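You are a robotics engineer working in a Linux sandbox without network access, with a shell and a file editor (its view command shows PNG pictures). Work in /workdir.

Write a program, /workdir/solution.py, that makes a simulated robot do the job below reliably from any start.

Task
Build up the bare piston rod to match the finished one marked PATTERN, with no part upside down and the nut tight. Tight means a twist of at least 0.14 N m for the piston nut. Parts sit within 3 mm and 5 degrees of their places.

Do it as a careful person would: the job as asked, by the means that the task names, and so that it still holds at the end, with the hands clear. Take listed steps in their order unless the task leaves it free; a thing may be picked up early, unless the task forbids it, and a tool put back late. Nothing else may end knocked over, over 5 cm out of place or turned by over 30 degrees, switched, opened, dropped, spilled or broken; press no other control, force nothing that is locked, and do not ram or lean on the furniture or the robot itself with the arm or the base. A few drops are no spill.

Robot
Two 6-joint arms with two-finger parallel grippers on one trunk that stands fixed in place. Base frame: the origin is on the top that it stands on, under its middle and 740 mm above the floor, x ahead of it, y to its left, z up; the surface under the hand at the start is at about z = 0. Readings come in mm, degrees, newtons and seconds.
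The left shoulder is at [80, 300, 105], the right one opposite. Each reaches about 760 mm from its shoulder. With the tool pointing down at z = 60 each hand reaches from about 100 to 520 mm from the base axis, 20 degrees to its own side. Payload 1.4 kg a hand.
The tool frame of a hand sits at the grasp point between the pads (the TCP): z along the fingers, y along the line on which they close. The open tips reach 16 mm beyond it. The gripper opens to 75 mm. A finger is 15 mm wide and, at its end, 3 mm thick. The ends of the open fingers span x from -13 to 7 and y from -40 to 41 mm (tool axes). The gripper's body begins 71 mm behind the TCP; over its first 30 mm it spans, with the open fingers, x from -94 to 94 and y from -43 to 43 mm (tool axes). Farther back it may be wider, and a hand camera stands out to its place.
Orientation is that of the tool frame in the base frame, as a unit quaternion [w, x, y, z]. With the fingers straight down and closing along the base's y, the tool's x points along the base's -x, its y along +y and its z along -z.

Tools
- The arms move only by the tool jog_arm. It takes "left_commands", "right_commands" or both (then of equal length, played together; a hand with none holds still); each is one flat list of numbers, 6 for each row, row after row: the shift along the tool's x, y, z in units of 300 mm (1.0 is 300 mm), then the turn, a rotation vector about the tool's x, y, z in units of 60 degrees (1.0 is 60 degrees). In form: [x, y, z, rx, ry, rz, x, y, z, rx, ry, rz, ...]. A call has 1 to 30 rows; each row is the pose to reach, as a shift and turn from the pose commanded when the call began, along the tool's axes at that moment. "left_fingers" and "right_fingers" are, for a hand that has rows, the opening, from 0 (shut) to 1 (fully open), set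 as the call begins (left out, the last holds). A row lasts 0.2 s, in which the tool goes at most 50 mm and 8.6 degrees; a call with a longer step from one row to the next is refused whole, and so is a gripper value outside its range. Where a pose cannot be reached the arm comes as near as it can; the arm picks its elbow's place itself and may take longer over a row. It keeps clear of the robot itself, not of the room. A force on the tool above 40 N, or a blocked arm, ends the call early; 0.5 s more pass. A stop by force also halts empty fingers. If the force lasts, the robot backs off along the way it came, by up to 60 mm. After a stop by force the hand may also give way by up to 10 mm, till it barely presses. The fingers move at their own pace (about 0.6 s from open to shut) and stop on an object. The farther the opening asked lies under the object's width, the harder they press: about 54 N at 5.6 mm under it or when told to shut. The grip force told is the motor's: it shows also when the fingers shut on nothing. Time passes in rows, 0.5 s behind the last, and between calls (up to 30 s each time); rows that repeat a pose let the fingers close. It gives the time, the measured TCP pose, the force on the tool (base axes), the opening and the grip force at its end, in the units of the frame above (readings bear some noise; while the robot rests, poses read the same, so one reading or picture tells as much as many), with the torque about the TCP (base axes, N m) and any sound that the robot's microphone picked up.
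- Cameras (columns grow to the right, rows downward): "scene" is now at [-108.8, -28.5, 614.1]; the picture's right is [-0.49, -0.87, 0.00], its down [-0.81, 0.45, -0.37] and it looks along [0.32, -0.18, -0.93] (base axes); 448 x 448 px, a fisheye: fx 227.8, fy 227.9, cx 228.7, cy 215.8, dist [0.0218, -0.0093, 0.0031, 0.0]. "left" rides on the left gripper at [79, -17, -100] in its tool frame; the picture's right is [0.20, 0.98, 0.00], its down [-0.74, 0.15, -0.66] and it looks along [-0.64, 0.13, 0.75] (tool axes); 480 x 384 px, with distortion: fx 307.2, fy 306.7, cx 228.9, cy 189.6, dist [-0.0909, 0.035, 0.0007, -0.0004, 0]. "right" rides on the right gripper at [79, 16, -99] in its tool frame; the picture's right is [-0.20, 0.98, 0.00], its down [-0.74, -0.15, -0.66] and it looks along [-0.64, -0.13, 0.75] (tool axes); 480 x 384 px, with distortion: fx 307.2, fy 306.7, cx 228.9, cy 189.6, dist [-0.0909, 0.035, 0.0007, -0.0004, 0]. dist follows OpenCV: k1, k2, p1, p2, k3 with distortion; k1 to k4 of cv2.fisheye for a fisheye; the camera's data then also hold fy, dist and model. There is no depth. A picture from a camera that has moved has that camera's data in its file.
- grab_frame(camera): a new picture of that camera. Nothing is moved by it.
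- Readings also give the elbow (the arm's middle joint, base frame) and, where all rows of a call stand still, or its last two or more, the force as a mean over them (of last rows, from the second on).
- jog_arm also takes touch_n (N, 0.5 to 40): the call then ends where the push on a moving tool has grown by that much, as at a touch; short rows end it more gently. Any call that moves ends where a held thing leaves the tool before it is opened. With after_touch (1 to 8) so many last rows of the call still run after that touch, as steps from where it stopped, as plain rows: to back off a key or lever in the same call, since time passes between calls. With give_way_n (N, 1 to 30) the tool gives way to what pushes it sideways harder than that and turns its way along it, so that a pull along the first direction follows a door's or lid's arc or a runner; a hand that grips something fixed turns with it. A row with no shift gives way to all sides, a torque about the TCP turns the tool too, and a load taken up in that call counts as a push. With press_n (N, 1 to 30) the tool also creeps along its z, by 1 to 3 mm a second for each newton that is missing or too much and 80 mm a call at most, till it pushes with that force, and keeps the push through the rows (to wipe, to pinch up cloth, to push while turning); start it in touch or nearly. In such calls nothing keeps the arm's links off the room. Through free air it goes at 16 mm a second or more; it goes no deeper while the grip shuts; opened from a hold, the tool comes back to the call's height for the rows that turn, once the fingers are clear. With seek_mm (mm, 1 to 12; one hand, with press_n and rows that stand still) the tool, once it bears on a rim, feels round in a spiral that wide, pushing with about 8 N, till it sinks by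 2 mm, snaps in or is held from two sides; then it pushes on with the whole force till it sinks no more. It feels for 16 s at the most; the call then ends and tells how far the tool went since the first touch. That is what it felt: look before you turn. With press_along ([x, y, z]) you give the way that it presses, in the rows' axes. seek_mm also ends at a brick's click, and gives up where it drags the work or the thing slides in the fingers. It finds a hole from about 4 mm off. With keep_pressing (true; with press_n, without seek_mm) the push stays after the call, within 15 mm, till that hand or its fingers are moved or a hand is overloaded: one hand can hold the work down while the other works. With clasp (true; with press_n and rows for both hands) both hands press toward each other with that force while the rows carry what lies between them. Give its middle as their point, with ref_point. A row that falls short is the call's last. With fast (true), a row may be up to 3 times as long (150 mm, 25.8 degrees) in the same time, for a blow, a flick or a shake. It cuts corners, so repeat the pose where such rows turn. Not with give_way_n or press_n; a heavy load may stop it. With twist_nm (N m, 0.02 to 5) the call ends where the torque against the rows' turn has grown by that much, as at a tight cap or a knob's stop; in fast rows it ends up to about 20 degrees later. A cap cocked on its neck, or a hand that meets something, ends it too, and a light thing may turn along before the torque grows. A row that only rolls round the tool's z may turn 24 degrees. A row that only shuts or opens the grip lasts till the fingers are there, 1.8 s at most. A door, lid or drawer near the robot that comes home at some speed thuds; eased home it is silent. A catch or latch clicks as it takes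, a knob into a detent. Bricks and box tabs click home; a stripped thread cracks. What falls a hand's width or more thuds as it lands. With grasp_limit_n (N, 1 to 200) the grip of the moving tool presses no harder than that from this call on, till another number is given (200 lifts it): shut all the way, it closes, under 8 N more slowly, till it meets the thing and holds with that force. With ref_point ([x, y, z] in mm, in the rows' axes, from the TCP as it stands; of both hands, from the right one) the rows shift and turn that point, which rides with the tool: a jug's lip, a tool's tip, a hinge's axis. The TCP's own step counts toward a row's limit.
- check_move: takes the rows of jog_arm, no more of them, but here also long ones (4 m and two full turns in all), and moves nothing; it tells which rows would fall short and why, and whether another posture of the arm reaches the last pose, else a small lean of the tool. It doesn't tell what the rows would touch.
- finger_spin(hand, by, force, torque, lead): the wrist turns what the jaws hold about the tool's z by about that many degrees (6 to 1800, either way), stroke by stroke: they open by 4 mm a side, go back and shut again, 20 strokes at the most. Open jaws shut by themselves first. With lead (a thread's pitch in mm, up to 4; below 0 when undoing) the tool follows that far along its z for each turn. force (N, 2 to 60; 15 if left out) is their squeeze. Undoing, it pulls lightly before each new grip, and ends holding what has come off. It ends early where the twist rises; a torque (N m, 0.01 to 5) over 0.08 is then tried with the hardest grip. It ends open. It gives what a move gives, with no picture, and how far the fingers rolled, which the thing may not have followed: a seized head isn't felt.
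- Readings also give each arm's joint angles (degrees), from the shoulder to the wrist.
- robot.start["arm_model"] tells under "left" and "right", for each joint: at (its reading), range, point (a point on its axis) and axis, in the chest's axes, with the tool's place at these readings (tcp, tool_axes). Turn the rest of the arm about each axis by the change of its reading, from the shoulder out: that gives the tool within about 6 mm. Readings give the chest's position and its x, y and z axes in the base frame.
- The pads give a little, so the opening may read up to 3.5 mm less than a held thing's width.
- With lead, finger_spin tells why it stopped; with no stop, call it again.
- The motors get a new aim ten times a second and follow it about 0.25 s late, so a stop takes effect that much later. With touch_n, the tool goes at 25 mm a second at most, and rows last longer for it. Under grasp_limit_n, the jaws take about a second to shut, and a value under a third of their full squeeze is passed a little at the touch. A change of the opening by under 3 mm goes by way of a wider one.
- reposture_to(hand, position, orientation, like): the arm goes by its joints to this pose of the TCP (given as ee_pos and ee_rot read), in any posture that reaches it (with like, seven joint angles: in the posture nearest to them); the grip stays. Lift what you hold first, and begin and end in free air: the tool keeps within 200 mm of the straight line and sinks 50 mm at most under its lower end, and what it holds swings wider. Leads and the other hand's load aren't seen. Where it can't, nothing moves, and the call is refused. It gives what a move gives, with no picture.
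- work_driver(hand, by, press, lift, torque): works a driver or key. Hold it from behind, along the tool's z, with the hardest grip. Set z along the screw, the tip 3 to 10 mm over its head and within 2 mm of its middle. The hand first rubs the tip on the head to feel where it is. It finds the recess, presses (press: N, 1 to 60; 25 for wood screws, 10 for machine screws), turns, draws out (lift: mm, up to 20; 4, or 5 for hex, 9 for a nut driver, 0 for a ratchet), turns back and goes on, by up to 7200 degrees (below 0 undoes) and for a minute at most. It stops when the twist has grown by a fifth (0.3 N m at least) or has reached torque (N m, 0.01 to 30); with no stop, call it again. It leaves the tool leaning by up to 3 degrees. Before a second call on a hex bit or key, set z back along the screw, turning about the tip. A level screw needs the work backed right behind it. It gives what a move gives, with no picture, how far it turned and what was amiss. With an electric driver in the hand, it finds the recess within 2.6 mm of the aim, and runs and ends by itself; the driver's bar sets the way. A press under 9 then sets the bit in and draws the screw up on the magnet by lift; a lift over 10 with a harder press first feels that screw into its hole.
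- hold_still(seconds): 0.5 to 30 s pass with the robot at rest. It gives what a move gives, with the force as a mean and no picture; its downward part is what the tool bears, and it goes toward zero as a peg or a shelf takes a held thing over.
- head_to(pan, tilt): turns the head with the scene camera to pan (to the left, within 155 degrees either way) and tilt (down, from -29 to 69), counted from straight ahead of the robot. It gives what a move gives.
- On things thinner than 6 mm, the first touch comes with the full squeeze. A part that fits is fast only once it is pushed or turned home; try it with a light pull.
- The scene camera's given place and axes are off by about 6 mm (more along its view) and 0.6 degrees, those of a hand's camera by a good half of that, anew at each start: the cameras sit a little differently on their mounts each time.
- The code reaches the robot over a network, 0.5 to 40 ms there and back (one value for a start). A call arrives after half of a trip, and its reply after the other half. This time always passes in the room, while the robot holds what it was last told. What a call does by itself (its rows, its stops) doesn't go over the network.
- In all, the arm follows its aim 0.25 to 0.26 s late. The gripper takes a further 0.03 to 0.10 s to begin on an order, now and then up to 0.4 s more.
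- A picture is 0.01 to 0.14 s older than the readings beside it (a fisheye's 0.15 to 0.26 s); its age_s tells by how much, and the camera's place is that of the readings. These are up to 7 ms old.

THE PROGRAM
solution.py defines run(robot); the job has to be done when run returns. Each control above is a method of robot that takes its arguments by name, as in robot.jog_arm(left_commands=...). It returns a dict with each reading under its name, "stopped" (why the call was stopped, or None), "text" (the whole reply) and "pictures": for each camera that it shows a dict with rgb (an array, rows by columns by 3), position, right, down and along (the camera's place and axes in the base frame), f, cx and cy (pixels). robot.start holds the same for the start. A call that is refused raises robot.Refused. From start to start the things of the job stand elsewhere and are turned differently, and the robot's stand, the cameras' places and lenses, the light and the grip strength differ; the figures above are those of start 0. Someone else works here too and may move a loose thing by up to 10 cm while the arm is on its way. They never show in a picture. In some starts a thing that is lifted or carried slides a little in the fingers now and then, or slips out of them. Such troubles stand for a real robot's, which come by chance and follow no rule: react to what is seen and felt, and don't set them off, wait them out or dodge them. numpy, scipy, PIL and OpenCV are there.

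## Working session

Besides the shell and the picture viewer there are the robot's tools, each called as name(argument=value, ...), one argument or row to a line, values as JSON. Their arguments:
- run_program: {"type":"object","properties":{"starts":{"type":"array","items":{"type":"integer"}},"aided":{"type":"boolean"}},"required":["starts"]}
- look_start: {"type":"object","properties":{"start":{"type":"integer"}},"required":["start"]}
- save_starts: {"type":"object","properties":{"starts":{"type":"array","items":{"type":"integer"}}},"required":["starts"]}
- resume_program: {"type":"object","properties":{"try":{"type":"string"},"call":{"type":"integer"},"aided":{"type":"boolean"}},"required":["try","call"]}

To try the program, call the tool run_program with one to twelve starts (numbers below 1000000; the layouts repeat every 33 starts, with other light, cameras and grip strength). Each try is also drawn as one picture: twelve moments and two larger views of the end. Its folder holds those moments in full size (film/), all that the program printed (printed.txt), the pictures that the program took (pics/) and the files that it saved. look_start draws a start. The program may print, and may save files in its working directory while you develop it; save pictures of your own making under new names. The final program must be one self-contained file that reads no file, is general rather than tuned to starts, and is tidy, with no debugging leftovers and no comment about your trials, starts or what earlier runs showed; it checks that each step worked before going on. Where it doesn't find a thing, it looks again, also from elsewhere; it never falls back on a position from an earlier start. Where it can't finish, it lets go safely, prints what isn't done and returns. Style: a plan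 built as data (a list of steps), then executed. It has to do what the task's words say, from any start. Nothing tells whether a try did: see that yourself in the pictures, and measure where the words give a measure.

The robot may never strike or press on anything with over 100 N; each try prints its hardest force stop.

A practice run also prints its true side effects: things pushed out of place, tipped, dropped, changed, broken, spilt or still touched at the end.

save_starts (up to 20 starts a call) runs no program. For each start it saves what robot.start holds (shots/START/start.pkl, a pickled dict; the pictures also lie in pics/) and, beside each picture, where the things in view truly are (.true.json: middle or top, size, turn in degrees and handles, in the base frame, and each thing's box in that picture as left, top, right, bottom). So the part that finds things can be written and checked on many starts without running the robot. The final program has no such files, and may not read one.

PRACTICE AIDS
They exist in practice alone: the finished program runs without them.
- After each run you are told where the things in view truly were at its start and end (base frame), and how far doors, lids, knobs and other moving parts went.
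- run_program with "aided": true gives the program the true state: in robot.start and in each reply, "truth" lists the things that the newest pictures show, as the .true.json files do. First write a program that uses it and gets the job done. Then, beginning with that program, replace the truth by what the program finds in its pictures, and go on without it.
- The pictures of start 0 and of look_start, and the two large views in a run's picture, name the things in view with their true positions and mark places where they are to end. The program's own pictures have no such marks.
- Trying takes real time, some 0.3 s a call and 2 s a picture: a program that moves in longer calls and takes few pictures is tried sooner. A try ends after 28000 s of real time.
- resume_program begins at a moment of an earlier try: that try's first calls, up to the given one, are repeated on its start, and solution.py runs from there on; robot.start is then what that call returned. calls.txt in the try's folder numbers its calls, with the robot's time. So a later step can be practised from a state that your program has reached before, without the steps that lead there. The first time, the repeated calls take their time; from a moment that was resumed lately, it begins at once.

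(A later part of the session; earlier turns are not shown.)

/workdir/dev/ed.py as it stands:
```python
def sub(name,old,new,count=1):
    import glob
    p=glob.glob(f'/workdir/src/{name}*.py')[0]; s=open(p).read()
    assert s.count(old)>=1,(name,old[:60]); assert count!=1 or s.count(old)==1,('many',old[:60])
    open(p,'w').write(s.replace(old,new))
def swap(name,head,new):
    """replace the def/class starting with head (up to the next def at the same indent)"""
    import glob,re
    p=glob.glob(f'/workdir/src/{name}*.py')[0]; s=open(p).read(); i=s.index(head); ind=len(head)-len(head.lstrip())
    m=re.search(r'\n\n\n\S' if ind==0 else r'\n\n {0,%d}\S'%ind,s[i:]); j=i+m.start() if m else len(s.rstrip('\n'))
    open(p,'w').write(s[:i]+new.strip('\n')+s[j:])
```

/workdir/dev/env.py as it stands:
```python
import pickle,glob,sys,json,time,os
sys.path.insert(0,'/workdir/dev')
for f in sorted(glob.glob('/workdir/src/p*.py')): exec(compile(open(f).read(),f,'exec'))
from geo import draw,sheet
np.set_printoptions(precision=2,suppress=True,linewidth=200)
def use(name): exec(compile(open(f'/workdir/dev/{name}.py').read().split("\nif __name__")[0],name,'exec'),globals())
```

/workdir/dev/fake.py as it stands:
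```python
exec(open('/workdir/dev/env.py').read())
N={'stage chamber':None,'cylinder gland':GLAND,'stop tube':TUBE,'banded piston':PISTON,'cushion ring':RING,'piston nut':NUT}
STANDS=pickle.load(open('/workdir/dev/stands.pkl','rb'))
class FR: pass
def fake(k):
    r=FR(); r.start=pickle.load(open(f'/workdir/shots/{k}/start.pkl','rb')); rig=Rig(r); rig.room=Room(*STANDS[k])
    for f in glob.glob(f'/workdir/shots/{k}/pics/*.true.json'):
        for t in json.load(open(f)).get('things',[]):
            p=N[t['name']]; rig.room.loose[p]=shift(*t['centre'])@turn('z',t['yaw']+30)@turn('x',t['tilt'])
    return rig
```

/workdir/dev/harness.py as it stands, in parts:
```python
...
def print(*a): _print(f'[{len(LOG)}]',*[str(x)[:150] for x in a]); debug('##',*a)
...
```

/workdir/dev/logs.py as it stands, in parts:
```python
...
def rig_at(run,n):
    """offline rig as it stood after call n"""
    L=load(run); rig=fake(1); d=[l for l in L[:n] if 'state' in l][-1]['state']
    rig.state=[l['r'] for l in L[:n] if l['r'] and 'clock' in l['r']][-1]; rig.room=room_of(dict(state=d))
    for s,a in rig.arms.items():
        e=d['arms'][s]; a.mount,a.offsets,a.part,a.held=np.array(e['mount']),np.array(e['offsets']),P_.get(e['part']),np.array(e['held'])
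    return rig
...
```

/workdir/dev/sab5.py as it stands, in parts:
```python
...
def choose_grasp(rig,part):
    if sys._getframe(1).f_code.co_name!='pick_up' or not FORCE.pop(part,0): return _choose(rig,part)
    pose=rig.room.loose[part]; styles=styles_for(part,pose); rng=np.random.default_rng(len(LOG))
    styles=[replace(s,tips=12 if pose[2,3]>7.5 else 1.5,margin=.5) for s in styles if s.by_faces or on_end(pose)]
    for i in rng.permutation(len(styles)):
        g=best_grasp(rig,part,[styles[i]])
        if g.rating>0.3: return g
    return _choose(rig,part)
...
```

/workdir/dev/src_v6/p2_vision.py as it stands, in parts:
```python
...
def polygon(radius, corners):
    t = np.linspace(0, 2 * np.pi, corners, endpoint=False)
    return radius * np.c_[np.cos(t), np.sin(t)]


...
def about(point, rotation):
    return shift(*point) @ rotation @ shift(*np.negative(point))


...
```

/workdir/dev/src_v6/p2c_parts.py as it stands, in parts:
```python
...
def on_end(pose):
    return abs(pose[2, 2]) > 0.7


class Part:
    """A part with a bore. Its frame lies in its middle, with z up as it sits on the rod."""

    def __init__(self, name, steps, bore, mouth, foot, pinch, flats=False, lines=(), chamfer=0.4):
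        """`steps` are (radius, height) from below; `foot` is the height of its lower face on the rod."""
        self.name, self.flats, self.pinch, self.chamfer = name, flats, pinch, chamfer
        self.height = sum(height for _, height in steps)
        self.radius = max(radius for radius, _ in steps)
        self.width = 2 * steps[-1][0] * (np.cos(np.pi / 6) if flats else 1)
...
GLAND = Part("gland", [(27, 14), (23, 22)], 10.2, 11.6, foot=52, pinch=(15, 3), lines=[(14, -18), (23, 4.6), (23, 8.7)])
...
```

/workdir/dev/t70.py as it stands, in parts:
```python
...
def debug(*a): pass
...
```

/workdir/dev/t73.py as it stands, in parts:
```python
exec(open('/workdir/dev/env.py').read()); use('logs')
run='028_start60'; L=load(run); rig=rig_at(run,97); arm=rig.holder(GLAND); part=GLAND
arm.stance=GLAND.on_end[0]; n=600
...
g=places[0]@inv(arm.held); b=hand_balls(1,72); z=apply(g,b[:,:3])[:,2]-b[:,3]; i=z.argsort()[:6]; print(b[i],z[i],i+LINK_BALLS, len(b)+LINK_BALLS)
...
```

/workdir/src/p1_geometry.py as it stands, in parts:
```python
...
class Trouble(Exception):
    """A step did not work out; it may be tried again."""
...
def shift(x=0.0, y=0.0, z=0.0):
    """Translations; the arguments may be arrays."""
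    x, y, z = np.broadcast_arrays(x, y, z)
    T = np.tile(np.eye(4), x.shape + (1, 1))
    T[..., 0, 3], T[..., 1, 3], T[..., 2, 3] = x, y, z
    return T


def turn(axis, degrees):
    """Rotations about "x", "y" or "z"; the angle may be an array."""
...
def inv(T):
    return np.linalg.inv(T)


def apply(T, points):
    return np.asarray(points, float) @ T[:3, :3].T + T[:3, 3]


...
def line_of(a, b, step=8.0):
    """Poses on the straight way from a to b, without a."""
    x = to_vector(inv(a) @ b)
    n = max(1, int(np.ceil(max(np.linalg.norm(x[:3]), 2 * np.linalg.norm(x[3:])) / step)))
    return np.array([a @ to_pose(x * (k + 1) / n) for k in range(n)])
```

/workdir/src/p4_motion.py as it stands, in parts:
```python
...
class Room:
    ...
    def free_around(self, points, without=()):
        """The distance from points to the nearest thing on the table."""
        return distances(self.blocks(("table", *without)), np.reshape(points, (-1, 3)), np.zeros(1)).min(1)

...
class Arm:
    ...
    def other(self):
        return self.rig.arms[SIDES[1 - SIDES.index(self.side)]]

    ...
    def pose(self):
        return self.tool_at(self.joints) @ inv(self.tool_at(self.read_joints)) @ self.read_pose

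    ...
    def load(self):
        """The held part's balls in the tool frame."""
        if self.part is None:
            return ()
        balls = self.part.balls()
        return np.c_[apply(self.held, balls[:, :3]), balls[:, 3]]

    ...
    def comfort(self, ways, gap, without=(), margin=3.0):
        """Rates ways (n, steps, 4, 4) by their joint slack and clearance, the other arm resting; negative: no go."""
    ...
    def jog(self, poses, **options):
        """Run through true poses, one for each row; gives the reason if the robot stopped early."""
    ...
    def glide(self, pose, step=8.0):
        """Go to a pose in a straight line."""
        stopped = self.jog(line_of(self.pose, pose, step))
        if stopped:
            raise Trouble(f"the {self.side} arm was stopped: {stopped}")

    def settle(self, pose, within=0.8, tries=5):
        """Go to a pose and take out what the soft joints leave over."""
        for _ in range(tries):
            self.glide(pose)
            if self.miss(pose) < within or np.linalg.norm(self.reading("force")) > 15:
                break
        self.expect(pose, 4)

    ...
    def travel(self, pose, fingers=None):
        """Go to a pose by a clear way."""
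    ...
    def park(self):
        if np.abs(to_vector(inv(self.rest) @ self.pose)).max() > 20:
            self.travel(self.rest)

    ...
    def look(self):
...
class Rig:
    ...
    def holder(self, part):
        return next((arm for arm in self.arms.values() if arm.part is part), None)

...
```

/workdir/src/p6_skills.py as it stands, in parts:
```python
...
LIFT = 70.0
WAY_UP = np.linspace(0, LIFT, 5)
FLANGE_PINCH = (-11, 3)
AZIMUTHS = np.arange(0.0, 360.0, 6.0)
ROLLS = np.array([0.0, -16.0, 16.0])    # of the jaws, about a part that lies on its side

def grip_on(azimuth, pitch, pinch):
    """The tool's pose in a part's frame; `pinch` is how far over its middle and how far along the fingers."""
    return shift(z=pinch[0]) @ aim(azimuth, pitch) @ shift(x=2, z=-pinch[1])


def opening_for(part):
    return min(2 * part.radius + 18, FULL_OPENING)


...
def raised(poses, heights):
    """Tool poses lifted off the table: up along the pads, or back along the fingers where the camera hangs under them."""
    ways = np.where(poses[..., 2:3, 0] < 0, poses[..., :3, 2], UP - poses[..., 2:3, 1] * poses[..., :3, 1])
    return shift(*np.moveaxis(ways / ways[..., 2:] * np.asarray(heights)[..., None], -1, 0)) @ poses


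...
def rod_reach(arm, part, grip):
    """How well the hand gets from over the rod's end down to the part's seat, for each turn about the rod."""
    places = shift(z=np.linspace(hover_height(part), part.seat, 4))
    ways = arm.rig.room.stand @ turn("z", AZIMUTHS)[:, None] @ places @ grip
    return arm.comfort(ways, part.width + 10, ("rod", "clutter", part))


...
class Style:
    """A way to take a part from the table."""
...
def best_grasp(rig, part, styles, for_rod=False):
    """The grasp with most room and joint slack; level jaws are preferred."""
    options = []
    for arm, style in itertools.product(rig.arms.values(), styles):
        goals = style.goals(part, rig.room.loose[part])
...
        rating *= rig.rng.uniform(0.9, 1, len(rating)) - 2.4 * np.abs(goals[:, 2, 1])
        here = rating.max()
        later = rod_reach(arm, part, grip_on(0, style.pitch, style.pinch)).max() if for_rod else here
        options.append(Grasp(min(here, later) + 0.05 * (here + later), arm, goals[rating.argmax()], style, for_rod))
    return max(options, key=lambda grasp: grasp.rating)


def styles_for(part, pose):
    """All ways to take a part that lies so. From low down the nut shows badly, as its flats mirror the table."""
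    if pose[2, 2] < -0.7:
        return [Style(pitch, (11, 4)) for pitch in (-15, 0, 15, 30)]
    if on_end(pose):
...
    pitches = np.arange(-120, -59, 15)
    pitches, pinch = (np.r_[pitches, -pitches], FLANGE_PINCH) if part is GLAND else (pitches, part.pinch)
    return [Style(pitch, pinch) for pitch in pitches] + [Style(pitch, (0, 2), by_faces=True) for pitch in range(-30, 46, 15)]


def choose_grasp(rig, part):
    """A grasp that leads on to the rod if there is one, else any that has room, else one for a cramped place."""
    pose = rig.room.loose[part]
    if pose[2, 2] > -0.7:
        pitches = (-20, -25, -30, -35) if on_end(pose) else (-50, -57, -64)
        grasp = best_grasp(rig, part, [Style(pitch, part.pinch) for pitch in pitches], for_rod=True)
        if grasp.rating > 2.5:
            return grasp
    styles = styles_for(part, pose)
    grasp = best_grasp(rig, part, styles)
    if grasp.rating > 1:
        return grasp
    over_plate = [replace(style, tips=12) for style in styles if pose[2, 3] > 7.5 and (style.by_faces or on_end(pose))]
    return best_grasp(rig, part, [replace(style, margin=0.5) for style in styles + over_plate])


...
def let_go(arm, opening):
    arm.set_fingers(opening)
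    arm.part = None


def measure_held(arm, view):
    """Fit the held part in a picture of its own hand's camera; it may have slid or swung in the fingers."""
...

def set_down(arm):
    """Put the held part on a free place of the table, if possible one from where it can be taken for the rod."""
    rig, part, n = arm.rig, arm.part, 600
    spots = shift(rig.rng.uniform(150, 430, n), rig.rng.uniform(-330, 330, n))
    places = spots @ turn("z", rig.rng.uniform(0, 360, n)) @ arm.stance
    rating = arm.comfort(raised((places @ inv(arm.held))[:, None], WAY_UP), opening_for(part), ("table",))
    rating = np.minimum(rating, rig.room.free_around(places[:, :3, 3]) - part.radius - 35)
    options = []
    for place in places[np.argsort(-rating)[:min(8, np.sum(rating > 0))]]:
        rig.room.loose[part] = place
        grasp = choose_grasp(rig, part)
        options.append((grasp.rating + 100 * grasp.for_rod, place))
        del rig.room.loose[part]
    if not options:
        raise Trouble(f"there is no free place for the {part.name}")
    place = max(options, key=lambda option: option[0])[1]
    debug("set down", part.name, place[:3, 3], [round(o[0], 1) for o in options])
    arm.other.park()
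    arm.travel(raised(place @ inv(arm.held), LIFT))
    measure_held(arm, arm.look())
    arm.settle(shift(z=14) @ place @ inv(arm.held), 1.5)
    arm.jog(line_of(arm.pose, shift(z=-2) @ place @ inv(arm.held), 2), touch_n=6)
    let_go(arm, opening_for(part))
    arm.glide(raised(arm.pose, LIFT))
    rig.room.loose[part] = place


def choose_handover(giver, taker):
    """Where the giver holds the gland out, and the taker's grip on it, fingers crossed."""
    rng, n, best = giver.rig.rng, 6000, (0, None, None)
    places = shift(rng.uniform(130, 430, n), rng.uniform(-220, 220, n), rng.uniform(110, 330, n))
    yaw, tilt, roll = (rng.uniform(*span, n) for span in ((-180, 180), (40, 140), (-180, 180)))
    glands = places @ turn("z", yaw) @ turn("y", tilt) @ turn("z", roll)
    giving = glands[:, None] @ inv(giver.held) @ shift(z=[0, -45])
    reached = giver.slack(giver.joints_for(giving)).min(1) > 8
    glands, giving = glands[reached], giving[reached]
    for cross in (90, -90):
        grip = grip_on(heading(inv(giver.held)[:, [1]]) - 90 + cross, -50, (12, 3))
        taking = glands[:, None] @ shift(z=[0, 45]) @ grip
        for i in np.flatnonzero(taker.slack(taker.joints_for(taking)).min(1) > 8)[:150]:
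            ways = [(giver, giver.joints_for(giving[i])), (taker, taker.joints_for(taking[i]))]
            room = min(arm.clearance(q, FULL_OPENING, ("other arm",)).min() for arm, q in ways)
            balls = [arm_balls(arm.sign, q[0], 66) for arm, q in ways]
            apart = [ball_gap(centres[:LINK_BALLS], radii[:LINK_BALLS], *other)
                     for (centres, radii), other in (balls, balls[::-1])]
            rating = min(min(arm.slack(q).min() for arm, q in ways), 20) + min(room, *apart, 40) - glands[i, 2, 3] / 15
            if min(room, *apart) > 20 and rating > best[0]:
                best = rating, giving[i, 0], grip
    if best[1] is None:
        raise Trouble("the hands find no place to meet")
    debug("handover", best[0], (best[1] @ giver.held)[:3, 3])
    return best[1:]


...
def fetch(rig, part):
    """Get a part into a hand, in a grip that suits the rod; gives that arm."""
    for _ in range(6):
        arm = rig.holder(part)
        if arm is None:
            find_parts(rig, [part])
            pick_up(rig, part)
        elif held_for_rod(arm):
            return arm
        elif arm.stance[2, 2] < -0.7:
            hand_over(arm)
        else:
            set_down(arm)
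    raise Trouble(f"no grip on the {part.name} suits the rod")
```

```bash
cd /workdir; python - <<'E'
import sys; sys.path.insert(0,'dev')
from ed import *
sub('p6','FLANGE_PINCH = (-11, 3)\n','FLANGE_PINCH = (-11, 3)\nTAKERS_GRIP = (-50, (12, 3))            # pitch and pinch with which the gland is taken over\n')
sub('p6','- 90 + cross, -50, (12, 3))','- 90 + cross, *TAKERS_GRIP)')
sub('p2c','''class Part:''','''def upside_down(pose):
    return pose[2, 2] < -0.7


class Part:''')
sub('p6','''        here = rating.max()
        later = rod_reach(arm, part, grip_on(0, style.pitch, style.pinch)).max() if for_rod else here
''','''        here = later = rating.max()
        if for_rod:
            mounter, grip = (arm.other, TAKERS_GRIP) if upside_down(pose) else (arm, (style.pitch, style.pinch))
            later = rod_reach(mounter, part, grip_on(0, *grip)).max()
''')
sub('p6','''    options = []
    for arm, style in itertools.product(rig.arms.values(), styles):
        goals = style.goals(part, rig.room.loose[part])
''','''    pose, options = rig.room.loose[part], []
    for arm, style in itertools.product(rig.arms.values(), styles):
        goals = style.goals(part, pose)
''')
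sub('p6','''    if pose[2, 2] < -0.7:
        return [Style''','''    if upside_down(pose):
        return [Style''')
sub('p6','''    if pose[2, 2] > -0.7:
        pitches = (-20, -25, -30, -35) if on_end(pose) else (-50, -57, -64)
        grasp = best_grasp(rig, part, [Style(pitch, part.pinch) for pitch in pitches], for_rod=True)
        if grasp.rating > 2.5:
            return grasp
    styles = styles_for(part, pose)
''','''    styles = styles_for(part, pose)
    direct = [Style(pitch, part.pinch) for pitch in ((-20, -25, -30, -35) if on_end(pose) else (-50, -57, -64))]
    grasp = best_grasp(rig, part, styles if upside_down(pose) else direct, for_rod=True)
    if grasp.rating > 2.5:
        return grasp
''')
sub('p6','elif arm.stance[2, 2] < -0.7:','elif upside_down(arm.stance):')
swap('p6','def set_down(','''
def putting(arm, places, lean):
    """Tool poses that put the held part on these places, leaning by so much between the fingers."""
    held = about(arm.held[:3, 3], turn("y", lean)) @ arm.held
    return shift(z=arm.part.radius * np.sin(np.radians(abs(lean)))) @ places @ inv(held)


def choose_place(arm):
    """A free place for the held part, if possible one from where it can be taken for the rod, and the lean it needs."""
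    def promise(place):
        rig.room.loose[part] = place
        grasp = choose_grasp(rig, part)
        del rig.room.loose[part]
        return grasp.rating + 100 * grasp.for_rod

    rig, part, n = arm.rig, arm.part, 600
    spots = shift(rig.rng.uniform(150, 430, n), rig.rng.uniform(-330, 330, n))
    places = spots @ turn("z", rig.rng.uniform(0, 360, n)) @ arm.stance
    for lean in LEANS:
        rating = arm.comfort(raised(putting(arm, places, lean)[:, None], WAY_UP), opening_for(part), ("table",))
        rating = np.minimum(rating, rig.room.free_around(places[:, :3, 3]) - part.radius - 35)
        if rating.max() > 1:
            return max(places[np.argsort(-rating)[:min(8, np.sum(rating > 1))]], key=promise), lean
    raise Trouble(f"there is no free place for the {part.name}")


def set_down(arm):
    """Put the held part on the table."""
    part, (place, lean) = arm.part, choose_place(arm)
    debug("set down", part.name, place[:3, 3], lean)
    arm.other.park()
    arm.travel(raised(putting(arm, place, lean), LIFT))
    measure_held(arm, arm.look())
    arm.settle(shift(z=14) @ putting(arm, place, lean), 1.5)
    arm.jog(line_of(arm.pose, shift(z=-2) @ putting(arm, place, lean), 2), touch_n=6)
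    let_go(arm, opening_for(part))
    arm.glide(raised(arm.pose, LIFT))
    arm.rig.room.loose[part] = place
''')
sub('p6','for lean in LEANS:','for lean in (0, 10, -10, 22, -22):')
E
OMP_NUM_THREADS=1 python dev/t70.py | grep -v "^(" | sed 's/Style.*//' | paste - - - ; cat > dev/t74.py <<'E'
exec(open('/workdir/dev/env.py').read()); use('logs')
run='028_start60'; L=load(run); rig=rig_at(run,97); arm=rig.holder(GLAND); part=GLAND
arm.stance=GLAND.on_end[0]
for p in (-35,-50,-53,-60,-70,-80):
    arm.held=inv(grip_on(0,p,(12,3)))
    try: place,lean=choose_place(arm); g=putting(arm,place,lean); P=g@arm.held; print(p,place[:3,3],lean,P[:3,2],P[2,3],'lowest',apply(P,np.c_[polygon(27,36),np.full(36,-18)])[:,2].min().round(1))
    except Trouble as t: print(p,t)
E
python dev/t74.py
```

```text
7 nut [419. -63.] 14.2 	21 nut [ 167. -106.] 18.0 	32 stop tube [ 127. -136.] 18.6 
638 not for rod 63 cramped 22		
-35 [212.29 119.17  18.  ] 0 [ 0. -0.  1.] 18.0 lowest 0.0
-50 [317.11  78.23  18.  ] 10 [-0.08 -0.15  0.98] 22.688500797007123 lowest 0.3
-53 [166.77  57.75  18.  ] 10 [-0.12 -0.12  0.98] 22.688500797007116 lowest 0.3
-60 [243.23  70.22  18.  ] 10 [-0.1  -0.15  0.98] 22.688500797007116 lowest 0.3
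-70 [199.71  20.4   18.  ] 22 [-0.18 -0.33  0.93] 28.114378022229626 lowest 1.3
-80 there is no free place for the gland
```

```bash
cd /workdir && ls && ls dev src && wc -l src/* && cat dev/final.py && cat dev/build.sh && cat dev/sab5.py
```

```text
dev
pics
runs
shots
solution.py
src
start0
dev:
build.sh
cal.pkl
cal0.py
cal1.pkl
cal1.py
cal2.py
cal3.pkl
cal3.py
cal4.py
cal5.py
collect1.py
collect2.py
dbg.sh
ed.py
env.py
exp1.py
exp2.py
exp3.py
exp4.py
fake.py
final.py
final_v1.py
final_v2.py
full.py
geo.py
harness.py
held.pkl
kin.py
lib0.py
lint.py
logs.py
lying.pkl
lying_fits.pkl
m.png
mont.py
partobs.pkl
poses6.pkl
poses6b.pkl
res.sh
res_.py
sab.py
sab2.py
sab3.py
sab4.py
sab5.py
scenes.pkl
show.py
src_v1
src_v2
src_v3
src_v4
src_v5
src_v6
stands.pkl
state.py
state_.py
t1.py
t10.py
t11.py
t12.py
t13.py
t14.py
t15.py
t16.py
t17.py
t18.py
t19.py
t2.py
t20.pkl
t20.py
t21.py
t22.py
t23.py
t24.py
t25.py
t26.pkl
t26.py
t27.py
t28.py
t29.py
t3.py
t30.py
t31.py
t32.py
t33.py
t34.py
t35.py
t36.py
t37.py
t38.py
t39.py
t4.py
t40.py
t41.py
t42.py
t43.py
t44.py
t45.py
t46.py
t47.py
t48.py
t49.py
t5.py
t50.py
t51.py
t52.py
t53.py
t54.py
t55.py
t56.py
t57.py
t58.py
t59.py
t6.py
t60.py
t61.pkl
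t61.py
t62.py
t63.py
t64.py
t65.py
t66.py
t67.pkl
t67.py
t68.py
t69.py
t69base.pkl
t69parts.pkl
t69post.pkl
t69stand.pkl
t7.py
t70.py
t71.py
t72.py
t73.py
t74.py
t8.py
t9.py
trace.py
txt.py
views.pkl
z.png

src:
p1_geometry.py
p2_vision.py
p2b_stand.py
p2c_parts.py
p3_arm.py
p4_motion.py
p5_survey.py
p6_skills.py
p7_rod.py
p8_plan.py
  101 src/p1_geometry.py
  303 src/p2_vision.py
   85 src/p2b_stand.py
  137 src/p2c_parts.py
   73 src/p3_arm.py
  349 src/p4_motion.py
  190 src/p5_survey.py
  316 src/p6_skills.py
  261 src/p7_rod.py
   82 src/p8_plan.py
 1897 total
import glob,re,ast
s=''.join(open(f).read() for f in sorted(glob.glob('/workdir/src/p[1-8]*.py')))
s=re.sub(r'(?m)^ *debug\(.*\n','',s)
s=re.sub(r'(?m)^( *)stopped = (.*)\n\1return stopped\n',r'\1return \2\n',s)
s=s.replace('''def run(robot, first=0, rig=None):
    rig = rig or Rig(robot)
    for index, step in list(enumerate(PLAN))[first:]:''','''def run(robot):
    rig = Rig(robot)
    for index, step in enumerate(PLAN):''')
s=s.rstrip('\n')+'\n'
assert 'debug' not in s and 'first=0' not in s; ast.parse(s)
open('/workdir/solution.py','w').write(s)
print(len(s.split('\n')),'lines; longest',max(map(len,s.split('\n'))))
#!/bin/bash
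cd /workdir; cat src/p[1-8]*.py dev/harness.py "$@" > solution.py; python -c "import solution"
FORCE={}
_choose=choose_grasp
def choose_grasp(rig,part):
    if sys._getframe(1).f_code.co_name!='pick_up' or not FORCE.pop(part,0): return _choose(rig,part)
    pose=rig.room.loose[part]; styles=styles_for(part,pose); rng=np.random.default_rng(len(LOG))
    styles=[replace(s,tips=12 if pose[2,3]>7.5 else 1.5,margin=.5) for s in styles if s.by_faces or on_end(pose)]
    for i in rng.permutation(len(styles)):
        g=best_grasp(rig,part,[styles[i]])
        if g.rating>0.3: return g
    return _choose(rig,part)
def by_plate(rig,part,lying):
    arm=fetch(rig,part); n=20000; rng=np.random.default_rng(int(abs(rig.room.stand[0,3])*1000)+len(LOG))
    side=shift(z=np.hypot(part.radius,part.height/2)+1)@turn('y',rng.uniform(76,84,n)) if lying else part.on_end[0]
    places=rig.room.stand@shift(rng.uniform(-100,100,n),rng.uniform(-100,100,n))@turn('z',rng.uniform(0,360,n))@side
    gap=distances([block(rig.room.stand,half=(40,50),z=(0,60))],places[:,:3,3],np.zeros(1))[:,0]-(np.hypot(part.radius,part.height/2) if lying else part.radius)
    places=places[(gap>0.5)&(gap<4)][:1500]
    goals=places@inv(arm.held); goals=shift(z=(3-tip_height(goals,opening_for(part))).clip(0))@goals
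    rating=arm.comfort(shift(z=[0,30,LIFT])@goals[:,None],part.width+9,('table',),1.0)
    ok=(rating>.3)&(rig.room.free_around(places[:,:3,3])>part.radius)&(goals[:,2,2]<-.2)
    if not ok.any():
        debug('no place to lay'); set_down(arm); FORCE[part]=1; return
    k=np.flatnonzero(ok)[0]; place,goal=places[k],goals[k]
    arm.other.park(); arm.travel(shift(z=LIFT)@goal); arm.settle(shift(z=14)@goal,1.5); arm.glide(shift(z=1)@goal,3); let_go(arm,part.width+9); arm.glide(shift(z=LIFT)@goal)
    rig.call('hold_still',seconds=2); arm.look()
    rig.room.last_seen[part]=place[:3,3]+np.r_[rng.normal(size=2)*30,0]
    debug('laid',part.name,lying,(inv(rig.room.stand)@place)[:3,3],tr(rig,part))
def run(robot):
    rig=Rig(robot)
    for step in PLAN[:5]: assert carry_out(rig,step)
    k=int(abs(rig.room.stand[1,3])*997)%3
    for i,part in enumerate(PARTS):
        if i in ((3,4),(4,),(1,4))[k]: carry_out(rig,Step('lay',by_plate,(part,int(abs(rig.room.stand[0,3])*997+i)%4==0),3))
        if not carry_out(rig,PLAN[5+i]): return
    print('mounted all')
run=guarded(run)
```

```bash
cd /workdir && cat src/p6_skills.py src/p8_plan.py
```

```text
# ------------------------------------------------------------- handling parts

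LIFT = 70.0
WAY_UP = np.linspace(0, LIFT, 5)
FLANGE_PINCH = (-11, 3)
TAKERS_GRIP = (-50, (12, 3))            # pitch and pinch with which the gland is taken over
AZIMUTHS = np.arange(0.0, 360.0, 6.0)
ROLLS = np.array([0.0, -16.0, 16.0])    # of the jaws, about a part that lies on its side


def grip_on(azimuth, pitch, pinch):
    """The tool's pose in a part's frame; `pinch` is how far over its middle and how far along the fingers."""
    return shift(z=pinch[0]) @ aim(azimuth, pitch) @ shift(x=2, z=-pinch[1])


def opening_for(part):
    return min(2 * part.radius + 18, FULL_OPENING)


def tip_height(poses, opening):
    """How high the lowest corner of the fingers' ends is."""
    corners = itertools.product((-13, 7), (-opening / 2 - 3, opening / 2 + 3), [16], [1])
    return (poses[..., 2, :] @ np.transpose(list(corners))).min(-1)


def raised(poses, heights):
    """Tool poses lifted off the table: up along the pads, or back along the fingers where the camera hangs under them."""
    ways = np.where(poses[..., 2:3, 0] < 0, poses[..., :3, 2], UP - poses[..., 2:3, 1] * poses[..., :3, 1])
    return shift(*np.moveaxis(ways / ways[..., 2:] * np.asarray(heights)[..., None], -1, 0)) @ poses


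def hover_height(part):
    return ROD_TOP + 12 + part.height / 2


def rod_reach(arm, part, grip):
    """How well the hand gets from over the rod's end down to the part's seat, for each turn about the rod."""
    places = shift(z=np.linspace(hover_height(part), part.seat, 4))
    ways = arm.rig.room.stand @ turn("z", AZIMUTHS)[:, None] @ places @ grip
    return arm.comfort(ways, part.width + 10, ("rod", "clutter", part))


def held_for_rod(arm):
    """Whether the rod would pass between fingers and camera, the tips not reach under the part, and the arm get there."""
    part, axis, grip = arm.part, arm.held[:3, 2], inv(arm.held)
    return (0.25 < axis[0] < 0.94 and axis[2] < 0 and tip_height(grip, 0) > -part.height / 2 - 4.5
            and rod_reach(arm, part, grip).max() > 0)


@dataclass
class Style:
    """A way to take a part from the table."""
    pitch: float                # from the part's axis; from upright where the jaws close on its faces
    pinch: tuple
    by_faces: bool = False
    tips: float = 1.5           # their least height over the table
    margin: float = 3.0         # the least room around the hand

    def goals(self, part, pose):
        """The tool poses that take a part in this way."""
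        if self.by_faces or on_end(pose):
            turns = [90, -90] if self.by_faces else AZIMUTHS[::10] if part.flats and self.margin > 1 else AZIMUTHS
            azimuths = heading(pose[:, [2]] if self.by_faces else pose) + np.array(turns)
            goals = shift(*pose[:3, 3]) @ grip_on(azimuths, self.pitch, self.pinch)
        else:
            ends = [pose] if part is GLAND else [pose, pose @ turn("x", 180)]
            rolls = 180 * (self.pitch > 0) + ROLLS
            goals = np.concatenate([end @ grip_on(heading(inv(end)[:, [2]]) + rolls, self.pitch, self.pinch) for end in ends])
        return shift(z=(self.tips + max(part.table_under(pose), 0) - tip_height(goals, opening_for(part))).clip(0)) @ goals


@dataclass
class Grasp:
    rating: float
    arm: Arm
    goal: np.ndarray
    style: Style
    for_rod: bool


def best_grasp(rig, part, styles, for_rod=False):
    """The grasp with most room and joint slack; level jaws are preferred."""
    pose, options = rig.room.loose[part], []
    for arm, style in itertools.product(rig.arms.values(), styles):
        goals = style.goals(part, pose)
        rating = arm.comfort(raised(goals[:, None], WAY_UP), opening_for(part), ("table", part), style.margin)
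        rating *= rig.rng.uniform(0.9, 1, len(rating)) - 2.4 * np.abs(goals[:, 2, 1])
        here = later = rating.max()
        if for_rod:
            mounter, grip = (arm.other, TAKERS_GRIP) if upside_down(pose) else (arm, (style.pitch, style.pinch))
            later = rod_reach(mounter, part, grip_on(0, *grip)).max()
        options.append(Grasp(min(here, later) + 0.05 * (here + later), arm, goals[rating.argmax()], style, for_rod))
    return max(options, key=lambda grasp: grasp.rating)


def styles_for(part, pose):
    """All ways to take a part that lies so. From low down the nut shows badly, as its flats mirror the table."""
    if upside_down(pose):
        return [Style(pitch, (11, 4)) for pitch in (-15, 0, 15, 30)]
    if on_end(pose):
        return [Style(pitch, part.pinch) for pitch in range(-30, 1 if part is NUT else 31, 15)]
    pitches = np.arange(-120, -59, 15)
    pitches, pinch = (np.r_[pitches, -pitches], FLANGE_PINCH) if part is GLAND else (pitches, part.pinch)
    return [Style(pitch, pinch) for pitch in pitches] + [Style(pitch, (0, 2), by_faces=True) for pitch in range(-30, 46, 15)]


def choose_grasp(rig, part):
    """A grasp that leads on to the rod if there is one, else any that has room, else one for a cramped place."""
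    pose = rig.room.loose[part]
    styles = styles_for(part, pose)
    direct = [Style(pitch, part.pinch) for pitch in ((-20, -25, -30, -35) if on_end(pose) else (-50, -57, -64))]
    grasp = best_grasp(rig, part, styles if upside_down(pose) else direct, for_rod=True)
    if grasp.rating > 2.5:
        return grasp
    grasp = best_grasp(rig, part, styles)
    if grasp.rating > 1:
        return grasp
    over_plate = [replace(style, tips=12) for style in styles if pose[2, 3] > 7.5 and (style.by_faces or on_end(pose))]
    return best_grasp(rig, part, [replace(style, margin=0.5) for style in styles + over_plate])


def between_pads(arm, part, held):
    """A part's pose in the tool frame as the shut pads make it; the gap tells whether a nut is held by its corners."""
    if abs(held[1, 2]) > 0.7:
        return shift(y=-held[1, 3]) @ about(held[:3, 3], swing(held[:3, 2], [0, held[1, 2], 0])) @ held
    lean = np.degrees(np.arctan2(held[0, 2], held[2, 2]))
    return shift(held[0, 3], 0, held[2, 3]) @ turn("y", lean) @ turn("z", 30 * (arm.gap > part.width + 0.7))


def close_on(arm, part, pose):
    """Shut the fingers on a part that lies at this pose."""
    held = inv(arm.pose) @ pose
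    if held[2, 2] > 0 and part is not GLAND:
        held = held @ turn("x", 180)
    by_flange = part is GLAND and inv(held)[2, 3] < 0
    arm.width = part.height if abs(held[1, 2]) > 0.7 else 2 * part.radius if by_flange else part.width
    arm.set_fingers(0)
    if arm.lost_grip or arm.gap > arm.width + 3.5:
        raise Trouble(f"the fingers missed the {part.name}")
    arm.part, arm.held = part, between_pads(arm, part, held)


def let_go(arm, opening):
    arm.set_fingers(opening)
    arm.part = None


def measure_held(arm, view):
    """Fit the held part in a picture of its own hand's camera; it may have slid or swung in the fingers."""
    part, held, options = arm.part, between_pads(arm, arm.part, arm.held), []
    if arm.lost_grip:
        raise Trouble(f"the {part.name} has left the fingers")
    for lean in range(-21, 22, 3):
        pose = arm.pose @ about(held[:3, 3], turn("y", lean)) @ held
        slide = search(view, part.shape, pose, 30, depths=(-8, -4, 0, 4, 8)) - pose
        fit = fit_edges([view], part.shape, shift(*slide[:3, 3]) @ pose, (3, 3, 3, 0.3, 0.3, 0.3), (3, 2, 1.5, 1.5))
        held_so = inv(arm.pose) @ fit.pose
        options.append((fit.support * (0.86 if lean else 1) * (fit.quality > 0.4 and abs(held_so[1, 3]) < 3.5), held_so))
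    support, held = max(options, key=lambda option: option[0])
    debug("in hand", part.name, support, options[7][0], held[:3, 3] - arm.held[:3, 3], round(angle(held[:3, 2], arm.held[:3, 2]), 1), arm.gap, tr(arm.rig, part))
    if support > 0:
        arm.held = held


def pick_up(rig, part):
    """Take a part from the table. It may be moved meanwhile, so it is looked at three times on the way down."""
    room, grasp = rig.room, choose_grasp(rig, part)
    arm, opening, gone = grasp.arm, opening_for(part), Trouble(f"the {part.name} is not where it was")
    debug("pick", part.name, arm.side, grasp.rating, grasp.style, "roll", round(grasp.goal[2, 1], 2), room.loose[part][:3, 3], room.loose[part][:3, 2])

    def goal_at(pose):
        goals = grasp.style.goals(part, pose)
        misses = np.linalg.norm(to_vector(inv(grasp.goal) @ goals), axis=1)
        if misses.min() > 28 or abs(pose[2, 2] - planned[2, 2]) > 0.5:
            raise gone
        return goals[misses.argmin()]

    def seen_again(pose):
        fit = fit_edges([arm.look()], part.shape, pose, (3, 3, 2, 0.5, 0.5, 5), (6, 4, 3, 2, 1.5))
        debug("   seen again", fit.quality, (fit.pose - pose)[:3, 3], arm.reading("force"))
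        if fit.quality < 0.3 or np.linalg.norm((fit.pose - pose)[:2, 3]) > 5:
            raise gone
        return fit.pose

    planned = room.loose[part]
    if grasp.rating <= 0:
        room.forget(part)
        raise Trouble(f"no hand gets at the {part.name}")
    arm.other.park()
    above = raised(grasp.goal, LIFT)
    arm.travel(above, FULL_OPENING if arm.comfort(above[None, None], FULL_OPENING, ("table", part), 8)[0] > 0 else opening)
    pose = notice(rig, arm.look(), [part]).get(part)
    if pose is None:
        room.forget(part)
        raise gone
    goal = goal_at(pose)
    if arm.comfort(raised(goal, WAY_UP[:-1])[None], opening, ("table", part), grasp.style.margin)[0] < -1.4:
        raise Trouble(f"something is in the way of taking the {part.name}")
    arm.set_fingers(opening)
    arm.settle(raised(goal, 2 * pose[2, 3] + 10 - tip_height(goal, opening)), 2)
    pose = seen_again(pose)
    arm.settle(goal_at(pose))
    pose = seen_again(pose)
    room.forget(part)
    close_on(arm, part, pose)
    arm.stance = shift(*-pose[:2, 3]) @ arm.pose @ arm.held
    arm.glide(raised(goal, LIFT), 6)
    measure_held(arm, arm.look())


def putting(arm, places, lean):
    """Tool poses that put the held part on these places, leaning by so much between the fingers."""
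    held = about(arm.held[:3, 3], turn("y", lean)) @ arm.held
    return shift(z=arm.part.radius * np.sin(np.radians(abs(lean)))) @ places @ inv(held)


def choose_place(arm):
    """A free place for the held part, if possible one from where it can be taken for the rod, and the lean it needs."""
    def promise(place):
        rig.room.loose[part] = place
        grasp = choose_grasp(rig, part)
        del rig.room.loose[part]
        return grasp.rating + 100 * grasp.for_rod

    rig, part, n = arm.rig, arm.part, 600
    spots = shift(rig.rng.uniform(150, 430, n), rig.rng.uniform(-330, 330, n))
    places = spots @ turn("z", rig.rng.uniform(0, 360, n)) @ arm.stance
    for lean in (0, 10, -10, 22, -22):
        rating = arm.comfort(raised(putting(arm, places, lean)[:, None], WAY_UP), opening_for(part), ("table",))
        rating = np.minimum(rating, rig.room.free_around(places[:, :3, 3]) - part.radius - 35)
        if rating.max() > 1:
            return max(places[np.argsort(-rating)[:min(8, np.sum(rating > 1))]], key=promise), lean
    raise Trouble(f"there is no free place for the {part.name}")


def set_down(arm):
    """Put the held part on the table."""
    part, (place, lean) = arm.part, choose_place(arm)
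    debug("set down", part.name, place[:3, 3], lean)
    arm.other.park()
    arm.travel(raised(putting(arm, place, lean), LIFT))
    measure_held(arm, arm.look())
    arm.settle(shift(z=14) @ putting(arm, place, lean), 1.5)
    arm.jog(line_of(arm.pose, shift(z=-2) @ putting(arm, place, lean), 2), touch_n=6)
    let_go(arm, opening_for(part))
    arm.glide(raised(arm.pose, LIFT))
    arm.rig.room.loose[part] = place


def choose_handover(giver, taker):
    """Where the giver holds the gland out, and the taker's grip on it, fingers crossed."""
    rng, n, best = giver.rig.rng, 6000, (0, None, None)
    places = shift(rng.uniform(130, 430, n), rng.uniform(-220, 220, n), rng.uniform(110, 330, n))
    yaw, tilt, roll = (rng.uniform(*span, n) for span in ((-180, 180), (40, 140), (-180, 180)))
    glands = places @ turn("z", yaw) @ turn("y", tilt) @ turn("z", roll)
    giving = glands[:, None] @ inv(giver.held) @ shift(z=[0, -45])
    reached = giver.slack(giver.joints_for(giving)).min(1) > 8
    glands, giving = glands[reached], giving[reached]
    for cross in (90, -90):
        grip = grip_on(heading(inv(giver.held)[:, [1]]) - 90 + cross, *TAKERS_GRIP)
        taking = glands[:, None] @ shift(z=[0, 45]) @ grip
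        for i in np.flatnonzero(taker.slack(taker.joints_for(taking)).min(1) > 8)[:150]:
            ways = [(giver, giver.joints_for(giving[i])), (taker, taker.joints_for(taking[i]))]
            room = min(arm.clearance(q, FULL_OPENING, ("other arm",)).min() for arm, q in ways)
            balls = [arm_balls(arm.sign, q[0], 66) for arm, q in ways]
            apart = [ball_gap(centres[:LINK_BALLS], radii[:LINK_BALLS], *other)
                     for (centres, radii), other in (balls, balls[::-1])]
            rating = min(min(arm.slack(q).min() for arm, q in ways), 20) + min(room, *apart, 40) - glands[i, 2, 3] / 15
            if min(room, *apart) > 20 and rating > best[0]:
                best = rating, giving[i, 0], grip
    if best[1] is None:
        raise Trouble("the hands find no place to meet")
    debug("handover", best[0], (best[1] @ giver.held)[:3, 3])
    return best[1:]


def hand_over(giver):
    """Pass the gland to the other hand, which takes it by its other end."""
    taker = giver.other
    taker.park()
    offer, grip = choose_handover(giver, taker)
    giver.travel(offer)
    measure_held(giver, giver.look())
    gland = giver.pose @ giver.held
    taker.travel(gland @ shift(z=45) @ grip, FULL_OPENING)
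    for back in (14, 0):
        view = taker.look()
        fit = fit_edges([view], GLAND.shape, search(view, GLAND.shape, gland, 25), (5, 5, 5, 1.5, 1.5, 1.5), (5, 4, 3, 2, 1.5))
        debug("taker sees", fit.quality, to_vector(inv(gland) @ fit.pose))
        if fit.quality < 0.3:
            raise Trouble("the gland is not seen in the other hand")
        gland = fit.pose
        taker.settle(gland @ shift(z=back) @ grip)
    close_on(taker, GLAND, gland)
    taker.stance = GLAND.on_end[0]
    let_go(giver, FULL_OPENING)
    giver.glide(giver.pose @ shift(z=-45))
    measure_held(taker, taker.look())


def fetch(rig, part):
    """Get a part into a hand, in a grip that suits the rod; gives that arm."""
    for _ in range(6):
        arm = rig.holder(part)
        if arm is None:
            find_parts(rig, [part])
            pick_up(rig, part)
        elif held_for_rod(arm):
            return arm
        elif upside_down(arm.stance):
            hand_over(arm)
        else:
            set_down(arm)
    raise Trouble(f"no grip on the {part.name} suits the rod")


# -------------------------------------------------------------------- the plan

def read_pattern(rig):
    """See that the PATTERN bears the parts as they are listed, and where it stands."""
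    view, pattern = side_view(rig, rig.room.pattern, PARTS, doubt=3)
    compare(view, pattern)
    rig.room.pattern = shift(*pattern[:2, 3]) @ turn("z", heading(pattern))


def check_rod(rig):
    compare(*side_view(rig, rig.room.stand, PARTS))


def clear_hands(rig):
    for arm in rig.arms.values():
        if arm.part is not None:
            set_down(arm)
    for arm in rig.arms.values():
        arm.park()


def recover(rig):
    """After a setback: see what the hands still hold and get them into free air."""
    rig.call("hold_still", seconds=1.5)
    for arm in rig.arms.values():
        if arm.part is not None and arm.lost_grip:
            rig.room.last_seen[arm.part], arm.part = arm.pose[:3, 3], None
        if arm.reading("grasp_force") > 5:
            arm.set_fingers(0 if arm.part else min(arm.gap + 14, FULL_OPENING))
        arm.withdraw()


@dataclass
class Step:
    name: str
    action: callable
    arguments: tuple = ()
    tries: int = 4


PLAN = [
    Step("find the rod and the PATTERN", find_the_stands),
    *[Step(f"calibrate the {side} arm", calibrate, (side,)) for side in SIDES],
    Step("read the PATTERN", read_pattern),
    Step("find the loose parts", find_parts, tries=8),
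    *[Step(f"put the {part.name} on the rod", mount, (part,), tries=15) for part in PARTS],
    Step("screw the nut tight", tighten, tries=6),
    Step("compare the rod with the PATTERN", check_rod),
    Step("clear the hands", clear_hands),
]


def carry_out(rig, step):
    """Try a step till it works; a vain search of the whole table counts as five tries."""
    used = 0
    while used < step.tries:
        try:
            if used and rig.room:
                recover(rig)
            step.action(rig, *step.arguments)
            for arm in rig.arms.values():
                arm.shunned = []
            return True
        except (Trouble, ValueError) as trouble:
            print(f"{step.name}: {trouble}")
            debug("   trouble", type(trouble).__name__, tr(rig), traceback.format_exc() * isinstance(trouble, ValueError))
            used += 5 if isinstance(trouble, Lost) else 1
    return False


def run(robot, first=0, rig=None):
    rig = rig or Rig(robot)
    for index, step in list(enumerate(PLAN))[first:]:
        if not carry_out(rig, step):
            print("Not done: " + "; ".join(left.name for left in PLAN[index:-1]))
            if rig.room:
                carry_out(rig, Step("get free", recover))
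                carry_out(rig, PLAN[-1])
            return
    print("Done.")
```

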